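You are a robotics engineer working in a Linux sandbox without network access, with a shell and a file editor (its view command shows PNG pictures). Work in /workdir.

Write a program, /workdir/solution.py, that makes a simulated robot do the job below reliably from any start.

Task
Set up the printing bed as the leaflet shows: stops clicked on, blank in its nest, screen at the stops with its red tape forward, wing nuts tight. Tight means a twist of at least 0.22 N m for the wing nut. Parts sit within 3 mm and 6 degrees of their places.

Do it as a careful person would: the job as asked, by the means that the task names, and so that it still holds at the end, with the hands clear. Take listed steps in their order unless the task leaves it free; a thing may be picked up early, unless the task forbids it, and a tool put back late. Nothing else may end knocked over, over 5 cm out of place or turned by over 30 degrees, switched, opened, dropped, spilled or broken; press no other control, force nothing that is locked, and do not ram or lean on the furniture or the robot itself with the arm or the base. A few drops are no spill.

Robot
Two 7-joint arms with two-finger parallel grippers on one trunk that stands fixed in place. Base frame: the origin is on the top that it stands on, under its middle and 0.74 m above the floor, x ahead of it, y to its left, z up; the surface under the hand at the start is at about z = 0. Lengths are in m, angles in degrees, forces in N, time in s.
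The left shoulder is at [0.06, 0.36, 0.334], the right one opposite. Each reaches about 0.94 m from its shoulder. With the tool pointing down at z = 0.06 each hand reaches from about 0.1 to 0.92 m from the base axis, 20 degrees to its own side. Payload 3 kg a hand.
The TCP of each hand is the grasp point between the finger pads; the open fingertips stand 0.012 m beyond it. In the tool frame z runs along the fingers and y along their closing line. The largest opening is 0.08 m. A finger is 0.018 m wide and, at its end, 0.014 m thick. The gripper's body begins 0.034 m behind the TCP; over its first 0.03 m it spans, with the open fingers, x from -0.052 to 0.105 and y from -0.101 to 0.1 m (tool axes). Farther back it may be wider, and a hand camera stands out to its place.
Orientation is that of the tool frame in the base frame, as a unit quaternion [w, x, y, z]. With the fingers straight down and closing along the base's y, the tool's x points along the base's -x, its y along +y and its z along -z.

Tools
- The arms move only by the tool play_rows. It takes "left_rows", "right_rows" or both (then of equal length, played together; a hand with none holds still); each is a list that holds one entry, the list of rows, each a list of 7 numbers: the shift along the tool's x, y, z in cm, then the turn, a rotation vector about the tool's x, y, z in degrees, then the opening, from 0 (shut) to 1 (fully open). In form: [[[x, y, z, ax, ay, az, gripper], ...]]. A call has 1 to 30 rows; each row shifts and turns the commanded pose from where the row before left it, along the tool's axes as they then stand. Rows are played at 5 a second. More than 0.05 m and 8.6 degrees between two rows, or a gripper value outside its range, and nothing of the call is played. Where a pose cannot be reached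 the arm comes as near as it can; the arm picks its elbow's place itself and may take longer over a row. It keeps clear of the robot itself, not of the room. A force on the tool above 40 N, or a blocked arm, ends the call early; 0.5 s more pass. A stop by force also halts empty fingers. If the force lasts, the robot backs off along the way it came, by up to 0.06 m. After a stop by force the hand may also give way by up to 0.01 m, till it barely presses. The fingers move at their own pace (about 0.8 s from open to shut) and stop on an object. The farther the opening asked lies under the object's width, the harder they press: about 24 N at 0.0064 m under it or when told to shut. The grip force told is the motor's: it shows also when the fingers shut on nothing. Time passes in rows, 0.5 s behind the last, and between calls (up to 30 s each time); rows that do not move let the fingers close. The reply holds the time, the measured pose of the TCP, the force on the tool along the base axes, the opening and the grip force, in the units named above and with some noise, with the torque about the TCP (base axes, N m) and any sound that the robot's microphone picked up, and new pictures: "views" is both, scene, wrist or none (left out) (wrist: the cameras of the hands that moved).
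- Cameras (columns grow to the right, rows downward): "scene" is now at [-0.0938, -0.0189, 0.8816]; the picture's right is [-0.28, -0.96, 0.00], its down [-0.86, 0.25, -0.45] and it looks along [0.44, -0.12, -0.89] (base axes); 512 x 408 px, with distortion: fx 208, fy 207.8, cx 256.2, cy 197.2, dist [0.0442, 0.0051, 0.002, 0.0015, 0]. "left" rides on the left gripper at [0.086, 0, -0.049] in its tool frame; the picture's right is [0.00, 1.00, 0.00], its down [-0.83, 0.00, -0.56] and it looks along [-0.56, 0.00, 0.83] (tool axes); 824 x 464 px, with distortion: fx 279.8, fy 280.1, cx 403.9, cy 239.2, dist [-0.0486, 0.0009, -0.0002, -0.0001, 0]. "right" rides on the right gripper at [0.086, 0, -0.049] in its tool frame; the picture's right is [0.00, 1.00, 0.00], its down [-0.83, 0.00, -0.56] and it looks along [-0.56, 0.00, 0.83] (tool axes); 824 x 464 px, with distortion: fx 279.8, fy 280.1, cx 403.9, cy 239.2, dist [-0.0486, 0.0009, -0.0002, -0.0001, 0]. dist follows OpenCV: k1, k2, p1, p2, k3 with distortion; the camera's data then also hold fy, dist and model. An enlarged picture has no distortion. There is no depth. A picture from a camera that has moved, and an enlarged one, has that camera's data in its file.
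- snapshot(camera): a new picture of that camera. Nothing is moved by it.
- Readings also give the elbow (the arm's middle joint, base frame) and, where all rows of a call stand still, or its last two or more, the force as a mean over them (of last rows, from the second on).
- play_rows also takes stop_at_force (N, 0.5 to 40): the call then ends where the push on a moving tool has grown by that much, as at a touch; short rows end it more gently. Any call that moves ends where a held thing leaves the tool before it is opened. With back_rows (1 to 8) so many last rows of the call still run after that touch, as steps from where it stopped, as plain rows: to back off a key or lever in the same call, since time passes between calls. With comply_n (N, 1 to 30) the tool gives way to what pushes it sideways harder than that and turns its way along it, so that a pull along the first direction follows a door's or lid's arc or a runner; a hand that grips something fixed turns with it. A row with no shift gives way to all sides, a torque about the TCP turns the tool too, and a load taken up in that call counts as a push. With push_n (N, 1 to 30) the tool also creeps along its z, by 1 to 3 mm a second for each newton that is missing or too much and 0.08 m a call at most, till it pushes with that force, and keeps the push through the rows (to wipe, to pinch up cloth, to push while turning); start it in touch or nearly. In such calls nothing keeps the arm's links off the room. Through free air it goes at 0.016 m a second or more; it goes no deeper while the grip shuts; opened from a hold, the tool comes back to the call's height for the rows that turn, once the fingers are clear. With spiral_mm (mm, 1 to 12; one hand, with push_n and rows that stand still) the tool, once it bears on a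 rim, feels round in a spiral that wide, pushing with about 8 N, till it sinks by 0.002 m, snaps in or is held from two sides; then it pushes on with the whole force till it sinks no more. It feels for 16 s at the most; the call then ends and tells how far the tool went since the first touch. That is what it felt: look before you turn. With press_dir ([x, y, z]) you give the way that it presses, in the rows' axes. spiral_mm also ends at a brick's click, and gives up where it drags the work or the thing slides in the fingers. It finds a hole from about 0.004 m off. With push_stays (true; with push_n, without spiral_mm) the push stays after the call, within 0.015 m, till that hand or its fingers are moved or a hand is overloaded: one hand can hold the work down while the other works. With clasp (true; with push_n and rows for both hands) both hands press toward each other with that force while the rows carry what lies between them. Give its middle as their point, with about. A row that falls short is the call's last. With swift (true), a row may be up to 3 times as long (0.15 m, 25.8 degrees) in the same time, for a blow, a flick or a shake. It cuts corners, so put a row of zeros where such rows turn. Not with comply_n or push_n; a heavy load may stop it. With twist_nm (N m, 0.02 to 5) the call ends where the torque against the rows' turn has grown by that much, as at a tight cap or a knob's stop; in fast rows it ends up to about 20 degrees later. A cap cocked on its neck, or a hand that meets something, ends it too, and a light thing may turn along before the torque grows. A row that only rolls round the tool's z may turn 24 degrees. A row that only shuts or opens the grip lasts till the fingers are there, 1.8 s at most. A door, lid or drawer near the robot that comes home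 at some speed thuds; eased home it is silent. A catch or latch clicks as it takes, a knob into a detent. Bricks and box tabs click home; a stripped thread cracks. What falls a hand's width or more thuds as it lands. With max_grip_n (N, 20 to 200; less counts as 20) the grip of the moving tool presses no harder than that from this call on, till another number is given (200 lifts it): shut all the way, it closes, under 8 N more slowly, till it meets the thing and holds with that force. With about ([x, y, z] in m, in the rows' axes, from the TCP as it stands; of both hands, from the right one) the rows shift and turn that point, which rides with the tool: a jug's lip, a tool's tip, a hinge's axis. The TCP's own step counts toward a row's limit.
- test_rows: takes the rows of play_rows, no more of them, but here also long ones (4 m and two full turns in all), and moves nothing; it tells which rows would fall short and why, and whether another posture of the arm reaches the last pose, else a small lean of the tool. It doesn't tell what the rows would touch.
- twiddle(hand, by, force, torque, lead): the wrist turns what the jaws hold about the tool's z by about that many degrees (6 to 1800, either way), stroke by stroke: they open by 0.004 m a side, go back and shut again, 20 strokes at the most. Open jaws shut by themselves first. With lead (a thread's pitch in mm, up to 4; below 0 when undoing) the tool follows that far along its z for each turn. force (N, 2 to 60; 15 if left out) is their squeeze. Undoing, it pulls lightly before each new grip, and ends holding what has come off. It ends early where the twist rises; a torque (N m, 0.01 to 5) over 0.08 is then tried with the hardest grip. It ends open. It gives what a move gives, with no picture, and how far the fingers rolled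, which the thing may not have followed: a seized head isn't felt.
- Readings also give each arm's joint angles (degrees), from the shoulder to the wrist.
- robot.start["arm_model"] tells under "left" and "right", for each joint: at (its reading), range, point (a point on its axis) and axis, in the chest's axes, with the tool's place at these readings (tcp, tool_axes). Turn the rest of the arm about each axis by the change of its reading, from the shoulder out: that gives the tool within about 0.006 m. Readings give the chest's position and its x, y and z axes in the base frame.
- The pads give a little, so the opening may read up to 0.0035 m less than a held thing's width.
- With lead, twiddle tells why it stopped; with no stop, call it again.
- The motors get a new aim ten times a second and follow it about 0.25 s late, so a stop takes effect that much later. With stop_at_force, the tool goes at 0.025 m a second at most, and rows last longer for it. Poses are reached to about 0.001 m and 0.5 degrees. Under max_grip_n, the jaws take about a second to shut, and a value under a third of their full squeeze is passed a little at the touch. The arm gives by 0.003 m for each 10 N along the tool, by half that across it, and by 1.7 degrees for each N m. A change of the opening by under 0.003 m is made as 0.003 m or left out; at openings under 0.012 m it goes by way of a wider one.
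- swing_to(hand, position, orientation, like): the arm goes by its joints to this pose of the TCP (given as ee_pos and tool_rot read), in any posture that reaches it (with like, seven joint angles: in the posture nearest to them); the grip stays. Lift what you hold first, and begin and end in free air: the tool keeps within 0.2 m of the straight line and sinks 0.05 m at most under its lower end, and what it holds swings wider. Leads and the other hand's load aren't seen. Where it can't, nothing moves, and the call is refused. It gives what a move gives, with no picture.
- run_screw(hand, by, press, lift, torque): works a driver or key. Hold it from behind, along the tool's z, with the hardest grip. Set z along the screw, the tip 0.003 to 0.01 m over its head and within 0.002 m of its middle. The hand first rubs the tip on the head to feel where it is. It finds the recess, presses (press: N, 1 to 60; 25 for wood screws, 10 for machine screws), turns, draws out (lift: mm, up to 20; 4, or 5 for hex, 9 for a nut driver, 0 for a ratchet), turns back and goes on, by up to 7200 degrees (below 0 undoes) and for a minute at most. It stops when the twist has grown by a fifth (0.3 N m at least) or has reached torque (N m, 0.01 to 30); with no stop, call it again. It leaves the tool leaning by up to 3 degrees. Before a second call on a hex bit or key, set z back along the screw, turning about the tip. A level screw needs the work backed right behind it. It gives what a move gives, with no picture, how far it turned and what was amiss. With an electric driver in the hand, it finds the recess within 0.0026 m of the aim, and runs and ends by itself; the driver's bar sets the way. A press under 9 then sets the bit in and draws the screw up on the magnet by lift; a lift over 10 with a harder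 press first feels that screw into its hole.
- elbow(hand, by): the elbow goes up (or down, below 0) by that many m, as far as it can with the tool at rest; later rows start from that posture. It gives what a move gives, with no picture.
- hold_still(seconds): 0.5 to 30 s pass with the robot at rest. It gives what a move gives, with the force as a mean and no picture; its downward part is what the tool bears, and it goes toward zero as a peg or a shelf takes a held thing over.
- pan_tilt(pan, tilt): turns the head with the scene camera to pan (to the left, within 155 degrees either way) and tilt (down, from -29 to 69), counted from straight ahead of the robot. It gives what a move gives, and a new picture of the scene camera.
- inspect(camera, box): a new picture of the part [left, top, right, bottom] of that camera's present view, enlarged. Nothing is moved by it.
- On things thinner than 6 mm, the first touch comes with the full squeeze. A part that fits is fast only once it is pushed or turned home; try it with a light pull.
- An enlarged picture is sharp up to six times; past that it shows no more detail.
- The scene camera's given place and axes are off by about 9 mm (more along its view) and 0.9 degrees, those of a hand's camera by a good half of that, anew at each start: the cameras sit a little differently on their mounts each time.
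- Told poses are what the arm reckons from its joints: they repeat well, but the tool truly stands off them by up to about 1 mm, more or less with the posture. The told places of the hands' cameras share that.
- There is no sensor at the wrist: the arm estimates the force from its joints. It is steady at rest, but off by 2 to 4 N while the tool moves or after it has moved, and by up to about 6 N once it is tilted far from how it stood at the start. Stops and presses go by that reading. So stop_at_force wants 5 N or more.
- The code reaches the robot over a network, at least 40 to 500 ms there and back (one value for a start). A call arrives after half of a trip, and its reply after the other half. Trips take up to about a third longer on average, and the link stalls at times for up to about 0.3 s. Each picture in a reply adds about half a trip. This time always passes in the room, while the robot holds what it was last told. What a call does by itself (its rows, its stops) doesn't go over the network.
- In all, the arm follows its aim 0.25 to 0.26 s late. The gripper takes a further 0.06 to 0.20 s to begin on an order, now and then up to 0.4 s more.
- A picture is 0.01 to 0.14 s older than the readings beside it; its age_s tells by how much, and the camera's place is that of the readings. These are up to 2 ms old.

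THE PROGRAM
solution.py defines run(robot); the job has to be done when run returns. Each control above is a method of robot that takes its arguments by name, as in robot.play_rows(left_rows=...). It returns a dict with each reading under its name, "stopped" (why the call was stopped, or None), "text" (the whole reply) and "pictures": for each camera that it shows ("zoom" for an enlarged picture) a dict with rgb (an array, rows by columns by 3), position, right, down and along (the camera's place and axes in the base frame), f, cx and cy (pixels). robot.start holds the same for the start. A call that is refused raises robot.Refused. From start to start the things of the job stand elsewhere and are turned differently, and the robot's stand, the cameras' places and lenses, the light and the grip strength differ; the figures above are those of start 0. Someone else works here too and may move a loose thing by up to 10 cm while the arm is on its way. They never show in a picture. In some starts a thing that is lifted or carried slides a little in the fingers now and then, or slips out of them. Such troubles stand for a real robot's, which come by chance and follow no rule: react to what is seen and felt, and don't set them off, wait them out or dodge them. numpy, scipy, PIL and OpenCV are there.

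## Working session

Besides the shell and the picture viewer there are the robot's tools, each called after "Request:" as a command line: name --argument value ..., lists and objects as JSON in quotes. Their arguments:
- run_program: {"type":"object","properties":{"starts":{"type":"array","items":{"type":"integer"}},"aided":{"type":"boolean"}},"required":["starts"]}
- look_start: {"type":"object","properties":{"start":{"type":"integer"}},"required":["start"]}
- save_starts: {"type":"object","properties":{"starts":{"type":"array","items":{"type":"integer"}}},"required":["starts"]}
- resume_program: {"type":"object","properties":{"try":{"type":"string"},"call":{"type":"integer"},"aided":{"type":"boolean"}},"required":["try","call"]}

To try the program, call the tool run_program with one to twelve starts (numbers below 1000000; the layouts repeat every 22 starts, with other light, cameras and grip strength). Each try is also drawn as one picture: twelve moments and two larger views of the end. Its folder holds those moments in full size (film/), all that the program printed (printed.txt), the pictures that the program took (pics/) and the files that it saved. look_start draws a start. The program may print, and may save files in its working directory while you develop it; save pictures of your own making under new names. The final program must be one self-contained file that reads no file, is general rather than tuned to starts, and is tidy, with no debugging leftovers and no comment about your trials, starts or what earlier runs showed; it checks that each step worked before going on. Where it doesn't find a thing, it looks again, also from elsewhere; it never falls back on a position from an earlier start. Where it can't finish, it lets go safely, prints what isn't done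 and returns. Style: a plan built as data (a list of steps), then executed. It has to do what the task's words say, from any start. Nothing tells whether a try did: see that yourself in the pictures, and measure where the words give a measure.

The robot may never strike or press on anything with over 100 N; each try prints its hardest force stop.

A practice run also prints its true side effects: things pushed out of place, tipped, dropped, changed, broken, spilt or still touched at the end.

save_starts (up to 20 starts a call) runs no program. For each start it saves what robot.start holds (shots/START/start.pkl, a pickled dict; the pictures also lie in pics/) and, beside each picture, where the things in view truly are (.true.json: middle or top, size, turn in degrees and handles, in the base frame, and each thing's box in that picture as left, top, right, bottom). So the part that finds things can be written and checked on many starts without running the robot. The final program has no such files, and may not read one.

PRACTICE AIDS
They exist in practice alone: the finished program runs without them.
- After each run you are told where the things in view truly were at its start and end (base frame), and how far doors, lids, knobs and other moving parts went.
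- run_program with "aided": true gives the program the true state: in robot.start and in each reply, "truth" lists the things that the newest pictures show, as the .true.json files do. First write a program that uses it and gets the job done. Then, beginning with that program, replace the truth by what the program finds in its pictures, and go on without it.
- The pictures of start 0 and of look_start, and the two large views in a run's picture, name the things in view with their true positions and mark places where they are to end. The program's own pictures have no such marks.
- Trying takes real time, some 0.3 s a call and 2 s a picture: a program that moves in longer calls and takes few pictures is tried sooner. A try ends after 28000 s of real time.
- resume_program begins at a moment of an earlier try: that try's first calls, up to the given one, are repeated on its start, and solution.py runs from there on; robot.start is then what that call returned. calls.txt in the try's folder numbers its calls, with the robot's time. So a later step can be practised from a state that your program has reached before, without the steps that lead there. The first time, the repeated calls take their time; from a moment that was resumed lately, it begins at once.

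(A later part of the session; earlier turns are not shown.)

```bash
cd /workdir && wc -l src/*.py dev/*.py && cat src/10_geometry.py src/20_parts.py src/25_kinds.py src/27_steps.py
```

```text
   171 src/10_geometry.py
    53 src/20_parts.py
   103 src/25_kinds.py
    38 src/27_steps.py
   119 src/30_view.py
    43 src/35_fit.py
   154 src/36_find.py
   195 src/40_arm.py
   107 src/50_plan.py
   230 src/60_crew.py
   216 src/70_hands.py
   209 src/80_job.py
    13 src/90_main.py
    31 dev/col.py
    21 dev/debug.py
    77 dev/devlib.py
    42 dev/load.py
    23 dev/meas.py
    74 dev/meas2.py
    29 dev/t_find.py
    13 dev/t_fit.py
    25 dev/t_job.py
    23 dev/t_land.py
    12 dev/t_plan.py
    24 dev/t_reach.py
    17 dev/t_tape.py
   119 dev/trace.py
    32 dev/x1.py
    16 dev/x2.py
    30 dev/x3.py
    35 dev/x4.py
    17 dev/x5.py
  2311 total
import functools
import itertools
from typing import NamedTuple

import cv2
import numpy as np
from scipy import ndimage
from scipy.spatial import ConvexHull
from scipy.spatial.transform import Rotation

MM = 0.001
X, Y, Z = np.eye(3)


# ---------------------------------------------------------------- poses and solids

def shift(x=0.0, y=0.0, z=0.0):
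    pose = np.eye(4)
    pose[:3, 3] = x, y, z
    return pose


def turn(axis, degrees):
    pose = np.eye(4)
    pose[:3, :3] = Rotation.from_rotvec(np.radians(degrees) * np.asarray(axis)).as_matrix()
    return pose


def nudge(step):
    """The pose made of a shift (m) and a rotation vector (rad)."""
    pose = shift(*step[:3])
    pose[:3, :3] = Rotation.from_rotvec(step[3:]).as_matrix()
    return pose


def step_of(pose):
    return np.r_[pose[:3, 3], Rotation.from_matrix(pose[:3, :3]).as_rotvec()]


def inverse(pose):
    return np.linalg.inv(pose)


def moved(pose, points):
    return np.asarray(points, float) @ pose[:3, :3].T + pose[:3, 3]


def flat(x, y, yaw, z=0.0):
    return shift(x, y, z) @ turn(Z, yaw)


def yaw_of(pose):
    return float(np.degrees(np.arctan2(-pose[0, 1], pose[1, 1])))


def apart(a, b):
    """Distance (m) and angle (degrees) between two poses."""
    step = step_of(inverse(a) @ b)
    return np.linalg.norm(step[:3]), np.degrees(np.linalg.norm(step[3:]))


def angle_between(a, b):
    return float(np.degrees(np.arccos(np.clip(np.dot(a, b), -1, 1))))


def tool_at(point, yaw, pitch=0.0):
    """Fingers down; a positive pitch leans the hand so that its camera rises."""
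    return flat(point[0], point[1], yaw, point[2]) @ turn(Y, 180 + pitch)


def raised(pose, height):
    return shift(z=height) @ pose


class Solid:
    """A convex body, given by its corners in mm. Of a plain one only the outline shows."""

    def __init__(self, corners, plain=False):
        points = np.asarray(corners, float) * MM
        hull = ConvexHull(points)
        self.corners = points[hull.vertices]
        self.planes = np.unique(hull.equations.round(7), axis=0)
        edges = []
        for face, (triangle, others) in enumerate(zip(hull.simplices, hull.neighbors)):
            for k, other in enumerate(others):
                first, second = hull.equations[face, :3], hull.equations[other, :3]
                if face < other and first @ second < 0.9999:
                    edges.append([*points[np.delete(triangle, k)], first, second])
        self.edges = np.array(edges)
        self.creases = ((self.edges[:, 2] * self.edges[:, 3]).sum(1) < 0.8) & (not plain)

    def distance(self, points):
        return (points @ self.planes[:, :3].T + self.planes[:, 3]).max(-1)

    def hides(self, points, eye):
        start = points @ self.planes[:, :3].T + self.planes[:, 3] + 0.03 * MM
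        rate = (eye - points) @ self.planes[:, :3].T
        cut = -start / np.where(np.abs(rate) < 1e-12, 1e-12, rate)
        enter = np.where(rate <= -1e-12, cut, 0).max(1)
        leave = np.where(rate > -1e-12, cut, 1).min(1)
        return np.maximum(enter, 0) < np.minimum(leave, 1)


def box(x0, x1, y0, y1, z0, z1, plain=False):
    return Solid(list(itertools.product((x0, x1), (y0, y1), (z0, z1))), plain)


def circle(x, y, z, radius, sides=32):
    a = np.arange(sides) * 2 * np.pi / sides
    return np.c_[x + radius * np.cos(a), y + radius * np.sin(a), np.full(sides, z)]


def post(x, y, radius, z0, z1, chamfer=0.0):
    rings = [(z0, radius), (z1 - chamfer, radius), (z1, radius - chamfer)]
    return Solid(np.vstack([circle(x, y, z, r) for z, r in rings]), plain=chamfer > 0)


def oblong(x0, x1, y0, y1, z):
    return [(x0, y0, z), (x1, y0, z), (x1, y1, z), (x0, y1, z)]


def rim(corners, normal):
    """Edges of a closed line (mm) that is drawn on a face with this normal."""
    points = np.asarray(corners, float) * MM
    normals = np.tile(np.asarray(normal, float), (len(points), 1))
    return np.stack([points, np.roll(points, 1, 0), normals, normals], 1)


class Shape:
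    """Convex solids and lines on their faces."""

    def __init__(self, solids, rims=()):
        self.solids, self.rims = list(solids), list(rims)
        self.corners = np.vstack([s.corners for s in solids])
        self.edges = np.concatenate([s.edges for s in solids] + list(rims))
        self.drawn = np.concatenate([s.creases for s in solids] + [np.ones(len(r), bool) for r in rims])

    def joined(self, other, pose):
        """This shape with another one on it."""
        solids = [Solid(moved(pose, s.corners) / MM, not s.creases.any()) for s in other.solids]
        rims = [np.concatenate([moved(pose, r[:, :2]), r[:, 2:] @ pose[:3, :3].T], 1) for r in other.rims]
        return Shape(self.solids + solids, self.rims + rims)

    def marked(self, line):
        """This shape with nothing drawn but the given line."""
        shape = Shape(self.solids, [line])
        shape.edges, shape.drawn = line, np.ones(len(line), bool)
        return shape

    def distance(self, points):
        return np.min([s.distance(points) for s in self.solids], 0)

    def hides(self, points, eye):
        return np.any([s.hides(points, eye) for s in self.solids], 0)

    def outline(self, eye, spacing):
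        """Points on the edges that show from the eye, and the edges' directions there."""
        start, end, first, second = self.edges.transpose(1, 0, 2)
        front = ((eye - start) * first).sum(1) > 0, ((eye - start) * second).sum(1) > 0
        seen = (front[0] != front[1]) | (front[0] & self.drawn)
        if not seen.any():
            return np.zeros((0, 3)), np.zeros((0, 3))
        start, along = start[seen], (end - start)[seen]
        length = np.linalg.norm(along, axis=1)
        ends = np.cumsum(length)
        marks = np.arange(spacing / 2, ends[-1], spacing)
        edge = np.searchsorted(ends, marks)
        share = 1 - (ends[edge] - marks) / length[edge]
        points = start[edge] + along[edge] * share[:, None]
        free = ~self.hides(points, eye)
        return points[free], (along / length[:, None])[edge][free]


# ---------------------------------------------------------------- the parts (mm)
# The bed's frame: origin on the bench under the nest's middle, the rail toward +y.

PLATE, PADS, RAIL, PIN_TOP, STUD_TOP = 21.0, 27.8, 47.0, 35.0, 74.0
PINS = [(-104.6, 0.0), (-60.0, -74.6), (60.0, -74.6)]
STUDS = [(-60.0, 78.1), (60.0, 78.1)]
HEEL, BLOCK = 21.0, 12.0
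SIDES = (-1, 1)

BED = Shape(
    [box(-138.9, 138.9, -92.4, 115.7, 0, PLATE, plain=True), box(-109.8, 109.8, 66, 110.7, PLATE, RAIL - 0.4)]
    + [box(a * 60.85, a * 63.8, -31.3, 31.3, PLATE, PLATE + 2.45, plain=True) for a in SIDES]
    + [box(a * 20.1, a * 60.85, b * 28.3, b * 31.3, PLATE, PLATE + 2.45, plain=True) for a in SIDES for b in SIDES]
    + [box(a * 79.2, a * 92.8, b * 49.2, b * 62.8, PLATE, PADS - 0.2, plain=True) for a in SIDES for b in SIDES]
    + [post(x, y, 3, PLATE, PIN_TOP - 0.5, chamfer=1) for x, y in PINS]
    + [post(x, y, 3, RAIL, STUD_TOP - 0.8, chamfer=1) for x, y in STUDS]
    + [post(x, y + HEEL, 3, RAIL, RAIL + 10.5, chamfer=1) for x, y in STUDS])

STOP = Shape([post(0, 0, 9, -10, 10)], [rim(circle(0, 0, 10 * a, 3.2), a * Z) for a in SIDES])

BLANK = Shape([box(-59.9, 59.9, -27.4, 27.4, -2.4, 2.4)])

WOOD = Shape([box(-50, 50, -22, 22, -BLOCK, 0)])
PATCH = Shape([box(-20, 20, -20, 20, 0, 22)])

TAPE = rim(oblong(-25, 25, -64, -48, 10), Z)[::2]
SCREEN = Shape([box(-95, 95, a * 47, a * 65, -10, 10) for a in SIDES]
               + [box(a * 77, a * 95, -47, 47, -10, 10) for a in SIDES]
               + [box(-80, 80, -50, 50, -9.9, -9.2, plain=True)],
               [rim(oblong(-69, 69, -38.5, 38.5, -9.2), Z), TAPE])

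HEEL_HOLE = rim(circle(0, HEEL, 5, 3.5), Z)
STRAP = Shape([Solid(np.vstack([circle(9 * a, 27 * b, 5 * c, 3, 16)
                                for a in SIDES for b in SIDES for c in SIDES]), plain=True)],
              [rim(circle(0, 0, 5, 3.5), Z), HEEL_HOLE])

# A wing nut's frame: origin in the middle of its seat, z up the bore, the wings along y.
WING = [(6.5, 2.1), (17.6, 8.4), (17.6, 17.8), (16.8, 19.7), (14.8, 20.6), (10.9, 20.6), (6.8, 11.6)]
NUT = Shape([post(0, 0, 7.5, 0, 12)]
            + [Solid([(1.9 * b, a * y, z) for y, z in WING for b in SIDES]) for a in SIDES],
            [rim(circle(0, 0, 12, 3.4), Z), rim(circle(0, 0, 0, 3.4), -Z)])


def hand_shape(opening):
    """Fingers, body, side box and camera in the tool frame, for an opening in m."""
    gap = opening / MM / 2
    fingers = [box(-9, 9, a * gap, a * (gap + 14), -9, 12) for a in SIDES]
    knuckles = [box(-10, 10, a * (gap + 8), a * (gap + 25), -34, -9) for a in SIDES]
    return Shape(fingers + knuckles + [
        box(-20, 20, -101, 101, -60, -34), box(-28, 28, -104, 104, -110, -60),
        box(-52, -25, -22, 22, -85, -46), box(80, 106, -16, 16, -85, -50), box(25, 113, -16, 16, -105, -63)])


# ---------------------------------------------------------------- how the parts lie, look and are held

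def at(x, y, z):
    return shift(x * MM, y * MM, z * MM)


class Grasp(NamedTuple):
    """The tool's pose over a resting part, the width held and the opening on the way there."""
    tool: np.ndarray
    width: float
    gape: float
    use: str
    pitch: float
    cost: float


def pinches(x, y, tips, yaws, pitches, width, spare, use, put_pitch=None, cost=0.0):
    """Grasps whose lowest finger corner stands `tips` mm high, over the point x, y."""
    grasps = []
    for yaw, pitch in itertools.product(yaws, pitches):
        sine, cosine = np.sin(np.radians(pitch)), np.cos(np.radians(pitch))
        ahead = (12 * sine - 9 * np.sign(pitch) * cosine) * min(1.0, abs(pitch) / 45)
        tool = at(x, y, 0) @ turn(Z, yaw) @ tool_at(np.array([ahead, 0, tips + 12 * cosine + 9 * abs(sine)]) * MM, 0, pitch)
        grasps.append(Grasp(tool, width * MM, (width + spare) * MM, use,
                            pitch if put_pitch is None else put_pitch, cost + abs(pitch) / 30))
    return grasps


class Lie(NamedTuple):
    """A way to rest: the part's pose on its support, the turn after which it looks the same, its grasps."""
    pose: np.ndarray
    period: float
    grasps: list


class Kind(NamedTuple):
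    """`patch` is where its colour shows from above: half length, half width and height in mm."""
    name: str
    number: int
    shape: Shape
    colour: str
    patch: tuple
    lies: list
    mark: Shape = None


ROUND = range(0, 360, 30)
TILTS = (0, -15, 15, 30, 42)

BEDS = Kind("bed", 1, BED, "plate", (139, 104, 21), [Lie(np.eye(4), 360, [])])

STOPS = Kind("stop", 3, STOP, "orange", (9, 9, 12), [
    Lie(at(0, 0, 10), 0, pinches(0, 0, 7.5, ROUND, [0], 18, 20, "fit")
        + pinches(0, 0, 4, ROUND, [35], 18, 20, "shunt")),
    Lie(at(0, 0, 9) @ turn(Y, 90), 180,
        pinches(0, 0, 1.5, (0, 180), [45], 18, 20, "right", put_pitch=-28)
        + pinches(0, 0, 1.5, (0, 180), [-28], 18, 20, "right", put_pitch=45)
        + pinches(0, 0, 2, (0, 90, 180, 270), [0, 30], 19, 20, "shunt"))])

BLANKS = Kind("blank", 1, BLANK, "white", (60, 27.5, 5), [
    Lie(at(0, 0, 2.5), 180, pinches(0, 0, 0.5, (0, 180), [0], 55, 22, "fit")
        + pinches(0, 0, 0.5, (0, 180), [-15, 20, 40], 55, 22, "shunt"))])

SCREENS = Kind("screen", 1, SCREEN, "blue", (69, 38.5, 1), [
    Lie(at(0, 0, 10), 180, pinches(0, -56, 3.5, (0, 180), (0, -15, 15, 30), 18, 22, "fit")
        + pinches(0, 56, 3.5, (0, 180), (0, 25), 18, 22, "shunt"))], SCREEN.marked(TAPE))

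STRAPS = Kind("strap", 2, STRAP, "black", (12, 30, 8), [
    Lie(at(0, 0, 5), 180, pinches(0, 0, 2, (90, 270), (0, -15, 15, 30), 24, 22, "fit")
        + pinches(0, 0, 1.5, (90, 270), [42], 24, 22, "shunt")
        + pinches(0, 0, 2, (0, 180), (0, 30), 60, 18, "shunt"))], STRAP.marked(HEEL_HOLE))

NUTS = Kind("wing nut", 2, NUT, "metal", (12, 12, 9), [
    Lie(np.eye(4), 180, pinches(0, 0, 3.5, (90, 270), [0], 15, 22, "fit")
        + pinches(0, 0, 6, (0, 180), (0, 35), 36, 20, "shunt")
        + pinches(0, 0, 2, (90, 270), [35], 15, 22, "shunt")),
    Lie(at(-10.5, 0, 7.5) @ turn(Y, 90), 360,
        pinches(2.5, 0, 1.5, [0], [45, 38], 36, 20, "right", put_pitch=-27)
        + pinches(2.5, 0, 1.5, [180], [-27], 36, 20, "right", put_pitch=43, cost=0.5)
        + pinches(2.5, 0, 1.5, (0, 180), TILTS, 36, 20, "shunt")
        + pinches(-2, 0, 2, (90, 270), (0, 20, 40), 18, 22, "shunt", cost=2))])

PARTS = (SCREENS, BLANKS, STRAPS, STOPS, NUTS)


class Thing:
    """A part that rests somewhere; `frame` stands under it on its support."""

    def __init__(self, kind, lie, frame, quality=0.0):
        self.kind, self.lie, self.frame, self.quality = kind, lie, frame, quality

    @property
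    def pose(self):
        return self.frame @ self.lie.pose

    @property
    def corners(self):
        return moved(self.pose, self.kind.shape.corners)

    def distance(self, point):
        return float(np.linalg.norm(self.frame[:2, 3] - point[:2]))


# ---------------------------------------------------------------- the plan

class Step(NamedTuple):
    """A part and its seat on the bed.

    `way_in` leads from where the part is lined up down into the seat: shifts in mm and a turn in degrees.
    It counts as in when it has come within `slack` mm; the jaws then open to `release` mm.
    `turns` are the turns about its axis that leave it as good, and `finish` is what makes it fast.
    """
    name: str
    kind: Kind
    seat: np.ndarray
    way_in: list
    slack: float
    release: float
    turns: tuple = (0,)
    finish: str = None


ONTO_PIN = [(0, 0, 18, 0), (0, 0, 15.5, 0), (0, 0, 1.5, 0)]
INTO_NEST = [(0, 0, 8, 0), (0, 0, 4, 0), (0, 0, -1, 0)]
UP_TO_STOPS = [(1.5, -2, 24, 0), (1.5, -2, 16, 0), (1.5, 0.7, 15.5, 0), (1.5, 0.7, 8, 0), (0.8, 0.2, 1, 0), (0, 0, -1, 0)]
OVER_STUD = [(0, 0, 32, 0), (0, 0, 28, 0), (0, 0, -1, 0)]
ONTO_THREAD = [(0, 0, 22, 0), (0, 0, 18, 0), (0, 0, 14, 0), (0, 0, 11, -25), (0, 0, 7.5, -50)]

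PLAN = [
    Step("side stop", STOPS, at(*PINS[0], PLATE + 10), ONTO_PIN, 5, 34, ROUND, "click"),
    Step("first front stop", STOPS, at(*PINS[1], PLATE + 10), ONTO_PIN, 5, 34, ROUND, "click"),
    Step("second front stop", STOPS, at(*PINS[2], PLATE + 10), ONTO_PIN, 5, 34, ROUND, "click"),
    Step("blank", BLANKS, at(0, 0, PLATE + 2.5), INTO_NEST, 1.7, 68, (0, 180)),
    Step("screen", SCREENS, at(0, 0, PADS + 10), UP_TO_STOPS, 2.5, 34),
    Step("first strap", STRAPS, at(*STUDS[0], RAIL + 5.5), OVER_STUD, 2.5, 40),
    Step("second strap", STRAPS, at(*STUDS[1], RAIL + 5.5), OVER_STUD, 2.5, 40),
    Step("first wing nut", NUTS, at(*STUDS[0], RAIL + 10.7), ONTO_THREAD, 12, 48, ROUND, "screw_down"),
    Step("second wing nut", NUTS, at(*STUDS[1], RAIL + 10.7), ONTO_THREAD, 12, 48, ROUND, "screw_down"),
]
```

```bash
cd /workdir && cat src/30_view.py src/35_fit.py
```

```text
# ---------------------------------------------------------------- pictures and edge fitting

def told_pose(picture):
    u, _, v = np.linalg.svd(np.c_[picture["right"], picture["down"], picture["along"]])
    pose = shift(*picture["position"])
    pose[:3, :3] = u @ v
    return pose


class View:
    """A picture with its camera. `fix` is the camera's true seat in its told frame."""

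    def __init__(self, picture, fix=np.eye(4), blockers=()):
        self.rgb = cv2.GaussianBlur(np.asarray(picture["rgb"], np.float32), (0, 0), 0.8)
        self.size = np.array(self.rgb.shape[1::-1])
        self.told, self.fix = told_pose(picture), fix
        self.focal = np.array([picture["f"], picture.get("fy", picture["f"])])
        self.centre = np.array([picture["cx"], picture["cy"]]) - 0.5
        self.bend = np.asarray(picture.get("dist", np.zeros(5)), float)
        self.blockers = list(blockers)

    @property
    def pose(self):
        return self.told @ self.fix

    def pixels(self, local):
        """Pixels of points in the camera's frame; far off for what it cannot see."""
        depth = np.maximum(local[..., 2], 1e-6)
        x, y = local[..., 0] / depth, local[..., 1] / depth
        r2 = np.minimum(x * x + y * y, 5.0)
        k1, k2, p1, p2, k3 = self.bend
        gain = 1 + r2 * (k1 + r2 * (k2 + r2 * k3))
        bent = np.stack([x * gain + 2 * p1 * x * y + p2 * (r2 + 2 * x * x),
                         y * gain + 2 * p2 * x * y + p1 * (r2 + 2 * y * y)], -1)
        return np.where(r2[..., None] < 5.0, bent * self.focal + self.centre, -1e4)

    def project(self, points):
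        return self.pixels(moved(inverse(self.pose), points))

    def inside(self, pixels, margin=2):
        return ((pixels >= margin) & (pixels <= self.size - 1 - margin)).all(-1)

    def blocked(self, points, more=()):
        hidden = np.zeros(len(points), bool)
        for shape, pose in [*self.blockers, *more]:
            back = inverse(pose)
            hidden |= shape.hides(moved(back, points), moved(back, self.pose[:3, 3]))
        return hidden

    def colours(self, pixels):
        grid = pixels.reshape(len(pixels), -1, 2).astype(np.float32)
        taken = cv2.remap(self.rgb, grid, None, cv2.INTER_LINEAR, borderMode=cv2.BORDER_REPLICATE)
        return taken.reshape(*pixels.shape[:-1], 3)

    def scale(self, point):
        """Pixels per metre at this point."""
        return self.focal[0] / max(moved(inverse(self.pose), point)[2], 0.03)


class Edges:
    """Where a shape's edges should show in a view, and where they do show."""

    STEP = 0.5

    def __init__(self, view, shape, pose, reach, others=()):
        self.view = view
        scale = view.scale(pose[:3, 3])
        self.grain = max(1.0, scale * 0.2 * MM)
        reach = float(np.clip(reach * scale, 2.0, 40.0))
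        points, along = shape.outline(moved(inverse(pose), view.pose[:3, 3]), 4 / scale)
        pixels = view.project(moved(pose, points))
        keep = view.inside(pixels, reach + 2)
        keep[keep] = ~view.blocked(moved(pose, points[keep]), others)
        self.points, pixels = points[keep], pixels[keep]
        tangent = view.project(moved(pose, self.points + along[keep] * 1e-4)) - pixels
        tangent /= np.linalg.norm(tangent, axis=1, keepdims=True) + 1e-12
        self.normal = tangent[:, ::-1] * [1, -1]
        self.found, self.strength, self.off = pixels, np.zeros(len(pixels)), np.zeros(len(pixels))
        if len(pixels):
            self.search(pixels, tangent, reach)

    def search(self, pixels, tangent, reach):
        span = np.arange(-reach - 1.5, reach + 1.51, self.STEP)
        line = pixels[:, None] + span[:, None] * self.normal[:, None]
        profile = sum(self.view.colours(line + k * tangent[:, None]) for k in (-1.5, 0, 1.5)) / 3
        slope = np.linalg.norm(profile[:, 4:] - profile[:, :-4], axis=2)
        level = profile.mean((1, 2))[:, None] + 30
        slope, span = slope / level, span[2:-2]
        peak = (slope[:, 1:-1] >= slope[:, :-2]) & (slope[:, 1:-1] >= slope[:, 2:])
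        merit = peak * np.sqrt(slope[:, 1:-1]) * np.exp(-0.5 * (span[1:-1] / (0.7 * reach)) ** 2)
        best, row = merit.argmax(1) + 1, np.arange(len(pixels))
        before, top, after = slope[row, best - 1], slope[row, best], slope[row, best + 1]
        fine = np.clip(0.5 * (before - after) / (before - 2 * top + after - 1e-9), -0.5, 0.5)
        self.off = span[best] + fine * self.STEP
        self.found = pixels + self.off[:, None] * self.normal
        self.strength = np.clip((top - 0.04) / 0.16, 0, 1) * (merit.max(1) > 0)

    def misses(self, pose, fix=None):
        camera = self.view.pose if fix is None else self.view.told @ fix
        pixels = self.view.pixels(moved(inverse(camera) @ pose, self.points))
        return ((pixels - self.found) * self.normal).sum(1)


def robust_step(misses, strength, start, spread, width):
    """Least squares that ignores outliers and keeps each unknown within about its spread."""
    free = np.flatnonzero(spread > 0)
    values = start.copy()
    base = misses(values)
    probes = np.eye(len(values))[free] * 1e-5
    slopes = np.stack([(misses(values + p) - base) / 1e-5 for p in probes], 1)
    step = np.zeros(len(free))
    for loosen in (3, 2, 1, 1, 1):
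        weight = strength / (1 + ((base + slopes @ step) / (width * loosen)) ** 2) ** 2 / 4
        normal = slopes.T @ (slopes * weight[:, None]) + np.diag(spread[free] ** -2.0)
        step = -np.linalg.solve(normal, slopes.T @ (weight * base) + start[free] / spread[free] ** 2)
    values[free] += step
    return values


ON_BENCH = np.array([0.02, 0.02, 0, 0, 0, 0.5])


class Fit:
    """A shape's pose, drawn to the edges in some views. It may move about `frame` by `spread`."""

    def __init__(self, views, shape, pose, spread=ON_BENCH, reaches=(5, 3, 1.5, 0.8), frame=None, others=()):
        frame = shift(*pose[:3, 3]) if frame is None else frame
        within, values = inverse(frame) @ pose, np.zeros(6)
        self.pose, self.quality, self.count = pose, 0.0, 0
        for reach in reaches:
            edges = [Edges(view, shape, self.pose, reach * MM, others) for view in views]
            strength = np.concatenate([e.strength for e in edges])
            if len(strength) < 8:
                return

            def misses(step):
                return np.concatenate([e.misses(frame @ nudge(step) @ within) / e.grain for e in edges])

            values = robust_step(misses, strength, values, spread, max(0.8, 0.6 * reach))
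            self.pose = frame @ nudge(values) @ within
        self.count = len(strength)
        self.quality = float(np.mean(strength * np.exp(-0.5 * (misses(values) / 0.8) ** 2)))


def calibrate(views, bed, doubt):
    """The bed's pose and the camera's true seat that together explain views from several sides."""
    spread = np.r_[doubt, doubt, 0.0003, 0.002, 0.002, 5 * doubt, [0.005] * 3, [0.012] * 3]
    values = np.zeros(12)
    for reach in (8, 6, 4, 2.5, 1.5, 1, 1):
        edges = [Edges(view, BED, bed @ nudge(values[:6]), reach * MM) for view in views]

        def misses(step):
            return np.concatenate([e.misses(bed @ nudge(step[:6]), nudge(step[6:])) for e in edges])

        strength = np.concatenate([e.strength for e in edges])
        values = robust_step(misses, strength, values, spread, max(0.7, 0.6 * reach))
        for view in views:
            view.fix = nudge(values[6:])
    quality = float(np.mean(strength * np.exp(-0.5 * (misses(values) / 0.8) ** 2)))
    return bed @ nudge(values[:6]), nudge(values[6:]), quality
```

```bash
cd /workdir && cat src/36_find.py src/40_arm.py
```

```text
# ---------------------------------------------------------------- finding things by their colour

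CELL = 2 * MM


def ramp(values, low, high):
    return np.clip((values - low) / (high - low), 0, 1)


def tones(rgb):
    """Warmth, greenness and lightness, as logarithms."""
    red, green, blue = np.moveaxis(np.log(rgb + 8), -1, 0)
    return np.stack([(red - blue) / 2, green - (red + blue) / 2, green], -1)


def bench_tone(view):
    pixels = tones(view.rgb[::4, ::4]).reshape(-1, 3)
    warmth = np.percentile(pixels[:, 0], 80)
    return np.median(pixels[np.abs(pixels[:, 0] - warmth) < 0.09], 0)


def evidence(colour, tone):
    """How well tones, taken against the bench's, suit a colour."""
    warm, green, light = np.moveaxis(tone, -1, 0)
    grey = ramp(warm, -0.1, -0.2) * ramp(warm, -0.54, -0.44)
    return {
        "plate": lambda: grey * ramp(green, 0.015, 0.045) * ramp(light, -0.6, -0.3),
        "blue": lambda: ramp(warm, -0.42, -0.54),
        "white": lambda: grey * ramp(light, 0.25, 0.5) * ramp(green, 0.07, 0.04),
        "black": lambda: grey * ramp(light, 0.1, -0.15) * ramp(green, 0.06, 0.03),
        "orange": lambda: ramp(warm, 0.05, 0.13) * ramp(green, -0.25, -0.15),
        "metal": lambda: ramp(warm, -0.06, -0.16) * ramp(warm, -0.5, -0.42) * ramp(np.abs(green), 0.06, 0.035),
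        "bench": lambda: ramp(np.abs(warm), 0.11, 0.07) * ramp(np.abs(green), 0.07, 0.045),
    }[colour]()


def ground(area, cell, z):
    """A level grid of points (x by y by 3) over the area x0, x1, y0, y1."""
    x, y = np.meshgrid(np.arange(*area[:2], cell), np.arange(*area[2:], cell), indexing="ij")
    return np.stack([x, y, np.full_like(x, z)], -1)


def covered(view, bodies, margin):
    """The part of the picture that these bodies take up."""
    mask = np.zeros(view.rgb.shape[:2], np.uint8)
    for shape, pose in bodies:
        for solid in shape.solids:
            pixels = view.project(moved(pose, solid.corners))
            pixels = pixels[(np.abs(pixels) < 5000).all(1)]
            if len(pixels) > 2:
                cv2.fillConvexPoly(mask, cv2.convexHull(pixels.round().astype(np.int32)), 1)
    return cv2.dilate(mask, np.ones((2 * margin + 1,) * 2, np.uint8))


def from_above(view, points, known):
    """The tones at the points, taken against the bench's, and which points show beside the known bodies."""
    pixels = view.project(points)
    shown = view.inside(pixels)
    column, row = np.where(shown[..., None], pixels, 0).round().astype(int).transpose(2, 0, 1)
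    shown &= covered(view, [*view.blockers, *known], 4)[row, column] == 0
    return tones(view.colours(pixels)) - bench_tone(view), shown


def stencil(kind, yaw):
    """Weights over the kind's patch of colour and over a band round it."""
    length, width = np.array(kind.patch[:2]) * MM
    reach = np.ceil((np.hypot(length, width) + 20 * MM) / CELL) * CELL
    points = moved(turn(Z, -yaw), ground((-reach, reach + CELL / 2) * 2, CELL, 0))
    x, y = points[..., 0], points[..., 1]
    beyond = np.hypot(x, y) - length if length == width else np.maximum(np.abs(x) - length, np.abs(y) - width)
    inner, outer = beyond < 0, (beyond > 9 * MM) & (beyond < 18 * MM)
    if kind is BEDS:
        rail = (np.abs(x) < 105 * MM) & (np.abs(y - 76 * MM) < 18 * MM)
        inner, outer = inner & ~rail & ((np.abs(x) > 105 * MM) | (y < 40 * MM)), outer | rail
    return np.float32(inner / inner.sum()), np.float32(outer / outer.sum())


def sightings(view, kind, area, least, known=()):
    """Places in the area, best first, where the view shows a patch like this kind's: score, point, yaw."""
    points = ground(area, CELL, kind.patch[2] * MM)
    tone, shown = from_above(view, points, known)
    shade = np.float32(evidence(kind.colour, tone) * shown)
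    stray = np.float32(shade + 0.35 * (1 - ramp(tone[..., 0], -0.15, -0.08) * shown))
    step = 360 if kind.patch[0] == kind.patch[1] else 7.5 if kind.patch[0] > 50 else 15
    yaws = np.arange(0, kind.lies[0].period or 360, step)
    scores = np.array([cv2.filter2D(shade, -1, inner) - cv2.filter2D(stray, -1, outer)
                       for inner, outer in (stencil(kind, yaw) for yaw in yaws)])
    best, found = ndimage.gaussian_filter(scores.max(0), 0.7), []
    while best.max() > least and len(found) < 8:
        place = np.unravel_index(best.argmax(), best.shape)
        found.append((best[place], points[place], yaws[scores[:, place[0], place[1]].argmax()]))
        best[np.linalg.norm(points - points[place], axis=2) < (min(kind.patch[:2]) + 12) * MM] = -1
    return found


def settle(views, thing, reaches, others=()):
    """The thing, drawn to its edges while it stays on its support."""
    spread = np.array([0.02, 0.02, 0, 0, 0, 0.5 if thing.lie.period else 0])
    fit = Fit(views, thing.kind.shape, thing.pose, spread, reaches, thing.frame, others)
    return Thing(thing.kind, thing.lie, fit.pose @ inverse(thing.lie.pose), fit.quality)


def oriented(views, thing, others=()):
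    """Of a thing and its half-turned twin, the one whose mark shows."""
    if thing.kind.mark is None:
        return thing
    twins = [thing, Thing(thing.kind, thing.lie, thing.frame @ turn(Z, 180), thing.quality)]
    return max(twins, key=lambda twin: Fit(views, thing.kind.mark, twin.pose, np.full(6, 1e-4), (0.6,), None, others).quality)


def recognise(view, kind, frames, others=()):
    """The best way in which a thing of this kind, resting at about one of the frames, explains the view."""
    guesses = []
    for frame, lie in itertools.product(frames, kind.lies):
        yaws = range(0, lie.period or 1, 30) if kind.patch[0] == kind.patch[1] else [0]
        guesses += [Thing(kind, lie, frame @ turn(Z, yaw)) for yaw in yaws]
    size = max(kind.patch[:2]) / 10
    guesses = [settle([view], guess, (4 + size, 3 + size / 2, 2.5), others) for guess in guesses]
    guesses = sorted(guesses, key=lambda guess: -guess.quality)[:3]
    guesses = [settle([view], guess, (3, 2, 1.2, 0.8), others) for guess in guesses]
    return oriented([view], max(guesses, key=lambda guess: guess.quality), others)


class Land:
    """The bench as the views show it: its walls, and a bound on the height of whatever else stands on it."""

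    AREA, CELL = (-0.2, 1.1, -1.2, 1.4), 0.01

    def __init__(self, views, known):
        points = ground(self.AREA, self.CELL, 0)
        bare = seen = np.zeros(points.shape[:2], bool)
        for view in views:
            tone, shown = from_above(view, points, known)
            bare, seen = bare | shown & (evidence("bench", tone) > 0.3), seen | shown
        square = np.ones((3, 3), bool)
        bare = ndimage.binary_opening(ndimage.binary_closing(bare), square)
        labels, _ = ndimage.label(bare | ~seen & ndimage.binary_fill_holes(seen))
        bare &= labels == np.bincount(labels[bare]).argmax()
        x, y = points[bare].T[:2] / MM
        (right, left), front = np.percentile(y, [0.1, 99.9]), x.max()
        self.walls = Shape([box(-300, 1500, left, left + 500, 0, 1500), box(-300, 1500, right - 500, right, 0, 1500),
                            box(front, front + 500, -1500, 1500, 0, 1500)])
        taken = ndimage.binary_opening(seen & ~bare & (points[..., 0] > 0.25), square)
        broad = ndimage.binary_opening(taken, np.ones((12, 12), bool))
        leaning = np.minimum(1.45 * self.CELL * np.cumsum(broad, 0), 0.28) * broad
        height = np.maximum(0.03 * (taken & ~ndimage.binary_dilation(broad, square, 2)), leaning)
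        levels = np.arange(0, 0.46, self.CELL)
        self.field = self.CELL * (ndimage.distance_transform_edt(levels >= height[..., None]) - 0.7)

    def gaps(self, points):
        cells = (points - [*self.AREA[::2], 0]) / self.CELL
        return ndimage.map_coordinates(self.field, np.moveaxis(cells, -1, 0), order=1, mode="nearest")


# ---------------------------------------------------------------- the arms

class Trouble(Exception):
    """Something did not go as planned; the step is to be taken up afresh."""


class GiveUp(Exception):
    """The job cannot be finished."""


class Chain:
    """An arm's kinematics, for many postures at once."""

    def __init__(self, model, chest):
        self.zero = np.radians(model["at"])
        self.low, self.high = np.radians(model["range"]).T
        self.points = moved(chest, model["point"])
        self.axes = np.array(model["axis"]) @ chest[:3, :3].T
        self.axes /= np.linalg.norm(self.axes, axis=1, keepdims=True)
        self.tool = shift(*moved(chest, model["tcp"]))
        self.tool[:3, :3] = Rotation.from_matrix(chest[:3, :3] @ np.array(model["tool_axes"]).T).as_matrix()

    def forward(self, joints):
        pose = np.tile(np.eye(4), (len(joints), 1, 1))
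        points, axes = [], []
        for k, (point, axis) in enumerate(zip(self.points, self.axes)):
            points.append(pose[:, :3, :3] @ point + pose[:, :3, 3])
            axes.append(pose[:, :3, :3] @ axis)
            angle, cross = (joints[:, k] - self.zero[k])[:, None, None], np.cross(np.eye(3), axis)
            link = np.tile(np.eye(4), (len(joints), 1, 1))
            link[:, :3, :3] += np.sin(angle) * cross + (1 - np.cos(angle)) * (cross @ cross)
            link[:, :3, 3] = point - link[:, :3, :3] @ point
            pose = pose @ link
        return pose @ self.tool, np.stack(points, 1), np.stack(axes, 1)

    def solve(self, goals, joints, rounds, pull=0.0):
        """Postures near the given ones that reach the goals, and which of them do."""
        margin = np.radians(3)
        for k in range(rounds + 1):
            tool, points, axes = self.forward(joints)
            twist = Rotation.from_matrix(goals[:, :3, :3] @ tool[:, :3, :3].transpose(0, 2, 1)).as_rotvec()
            error = np.c_[goals[:, :3, 3] - tool[:, :3, 3], 0.3 * twist]
            if k == rounds:
                return joints, np.linalg.norm(error, axis=1) < 1.5 * MM
            rates = np.concatenate([np.cross(axes, tool[:, None, :3, 3] - points), 0.3 * axes], 2)
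            wish = -joints * [0, 0, 1, 0, 1, 0, 0] * pull * (k < rounds - 5)
            error -= np.einsum("nji,nj->ni", rates, wish)
            gains = np.linalg.solve(rates.transpose(0, 2, 1) @ rates + 4e-4 * np.eye(6), error[..., None])
            step = wish + (rates @ gains)[..., 0]
            step *= np.minimum(1, 0.5 / (np.abs(step).max(1, keepdims=True) + 1e-9))
            joints = np.clip(joints + step, self.low + margin, self.high - margin)

    def seeds(self, goals):
        """Postures to begin from for each goal: elbow up and out to either side, wrist wound either way."""
        reach = goals[:, :3, 3] - 0.2 * goals[:, :3, 2] - self.points[0]
        heading = np.degrees(np.arctan2(reach[:, 1], reach[:, 0])) * self.axes[0, 2]
        kinds = np.array([[-0.7 * swivel, lean, swivel, 135, 0.5 * swivel, 55, roll]
                          for swivel, lean in ((0, 0), (-35, 0), (35, 0), (-75, 30), (75, 30), (-75, -50), (75, -50))
                          for roll in (-150, -45, 60)])
        return np.radians(kinds + heading[:, None, None] * np.eye(7)[0])

    def strain(self, joints):
        room = np.minimum(joints - self.low, self.high - joints)
        return np.exp(-room / np.radians(8)).sum(1) * 3 + (joints[:, [2, 4]] ** 2).sum(1) * 0.25

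    def balls(self, joints):
        """Centres and radii of balls that cover the arm: the first seven its pedestal."""
        tool, points, axes = self.forward(joints)
        shoulder, upper, elbow, wrist, flange = (points[:, k] for k in (0, 2, 3, 4, 6))
        fore = axes[:, 4] * np.sign(((wrist - elbow) * axes[:, 4]).sum(1))[:, None]
        along = tool[:, :3, 2]
        balls = [(shoulder - [0, 0, drop], r) for drop, r in ((0.3, 0.08), (0.23, 0.07), (0.15, 0.065), (0.07, 0.07))]
        balls += [(shoulder + axes[:, 1] * side, 0.065) for side in (-0.065, 0, 0.065)]
        balls += [(shoulder + (upper - shoulder) * k, 0.062) for k in (0.35, 0.65, 0.95)]
        balls += [(elbow + axes[:, 3] * side, 0.065) for side in (-0.05, 0.05)]
        balls += [(wrist - fore * back, 0.068) for back in (0.3, 0.2, 0.1)]
        balls += [(wrist, 0.075), (flange - along * 0.13, 0.055), (flange - along * 0.04, 0.06)]
        return np.stack([b for b, _ in balls], 1), np.array([r for _, r in balls])


class Arm:
    """`pose` is where the tool was last read, `aim` where it was last sent."""

    def __init__(self, robot, name):
        start = robot.start
        self.robot, self.name, self.heard = robot, name, ""
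        chest = shift(*start["chest position"])
        chest[:3, :3] = np.array(start["chest axes"]).T
        self.chain = Chain(start["arm_model"][name], chest)
        self.read(start)
        self.aim, self.opening = self.pose, self.width
        self.lens = start["pictures"][name]
        self.mount, self.fix = inverse(self.pose) @ told_pose(self.lens), np.eye(4)
        self.home = tool_at((0.38, self.chain.points[0, 1], 0.6), 0, 20)
        seed = self.chain.seeds(self.home[None])[:, 1]
        self.home_joints = self.chain.solve(self.home[None], seed, 40, pull=0.05)[0][0]

    def read(self, reply):
        w, x, y, z = reply[f"{self.name}_tool_rot"]
        self.pose = shift(*reply[f"{self.name}_ee_pos"])
        self.pose[:3, :3] = Rotation.from_quat([x, y, z, w]).as_matrix()
        self.joints = np.radians(reply[f"{self.name}_joint angles"])
        self.width = reply[f"{self.name}_gripper_width"]
        self.force = np.array(reply[f"{self.name}_wrist_force"])
        self.heard += "".join(line for line in reply["text"].splitlines() if line.startswith("heard"))
        return reply

    def row(self, step=np.eye(4), opening=None):
        values = step_of(step)
        opening = self.opening if opening is None else opening
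        return [*(values[:3] * 100).tolist(), *np.degrees(values[3:]).tolist(), float(np.clip(opening / 0.08, 0, 1))]

    def line(self, start, goal, stride=0.04, degrees=8.0):
        """Rows that lead straight from one pose to another."""
        distance, angle = apart(start, goal)
        count = max(1, int(np.ceil(max(distance / stride, angle / degrees))))
        whole = step_of(inverse(start) @ goal)
        poses = [nudge(whole * k / count) for k in range(count + 1)]
        return [self.row(inverse(a) @ b) for a, b in zip(poses, poses[1:])]

    def roll(self, degrees, lead=0.0):
        """Rows that turn the tool about its z, and follow a thread with this lead."""
        count = int(abs(degrees) / 22) + 1
        return [self.row(shift(z=lead * degrees / 360 / count) @ turn(Z, degrees / count))] * count

    def play(self, rows, **options):
        for k in range(0, len(rows), 30):
            reply = self.read(self.robot.play_rows(**{f"{self.name}_rows": [rows[k:k + 30]]}, views="none", **options))
            for row in rows[k:k + 30]:
                self.aim = self.aim @ nudge(np.r_[np.array(row[:3]) / 100, np.radians(row[3:6])])
            if reply["stopped"]:
                self.aim = self.pose
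                break
        return reply

    def move(self, goal, stride=0.04, **options):
        return self.play(self.line(self.aim, goal, stride), **options)

    def creep(self, goal, **options):
        """A short move that allows for how far the tool stands off its aim."""
        return self.move(goal @ inverse(self.pose) @ self.aim, 0.01, **options)

    def reach(self, goal, stride=0.04):
        """A move that has to arrive."""
        self.move(goal, stride)
        distance, angle = apart(self.pose, goal)
        if distance > 4 * MM or angle > 3:
            self.aim = self.pose
            raise Trouble(f"the {self.name} hand was held up")

    def grip(self, opening):
        self.opening = opening
        return self.play([self.row()] * 2)

    def rest(self, seconds=0.5):
        return self.read(self.robot.hold_still(seconds=seconds))

    def reaches(self, poses):
        rows = [self.row(inverse(a) @ b) for a, b in zip([self.aim, *poses], poses)]
        return "short" not in self.robot.test_rows(**{f"{self.name}_rows": [rows]})["text"]

    def swing(self, goal, joints):
        x, y, z, w = Rotation.from_matrix(goal[:3, :3]).as_quat().tolist()
        try:
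            reply = self.robot.swing_to(hand=self.name, position=goal[:3, 3].tolist(), orientation=[w, x, y, z],
                                        like=np.degrees(joints).tolist())
        except self.robot.Refused:
            return False
        self.read(reply)
        self.aim = self.pose if reply["stopped"] else goal
        return not reply["stopped"]

    def view(self, picture):
        """The picture with the tool's pose at its taking; the fingers hide what is behind them."""
        view = View(picture, self.fix)
        view.tool = view.told @ inverse(self.mount)
        view.blockers = [(Shape(hand_shape(max(self.width - 2 * MM, 0)).solids[:6]), view.tool)]
        return view

    def look(self):
        return self.view(self.robot.snapshot(camera=self.name)["pictures"][self.name])

    def look_at(self, points):
        """An enlarged picture of these points."""
        lens = View(self.lens)
        pixels = lens.pixels(moved(inverse(self.pose @ self.mount @ self.fix), points))
        low, high = np.clip(pixels.min(0) - 10, 0, lens.size), np.clip(pixels.max(0) + 10, 0, lens.size)
        span = max(*((high - low) / lens.size), 1 / 5) * lens.size
        if span[0] > 0.8 * lens.size[0]:
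            return self.look()
        corner = np.clip((low + high - span) / 2, 0, lens.size - span)
        frame = np.r_[corner, corner + span].astype(int).tolist()
        return self.view(self.robot.inspect(camera=self.name, box=frame)["pictures"]["zoom"])
```

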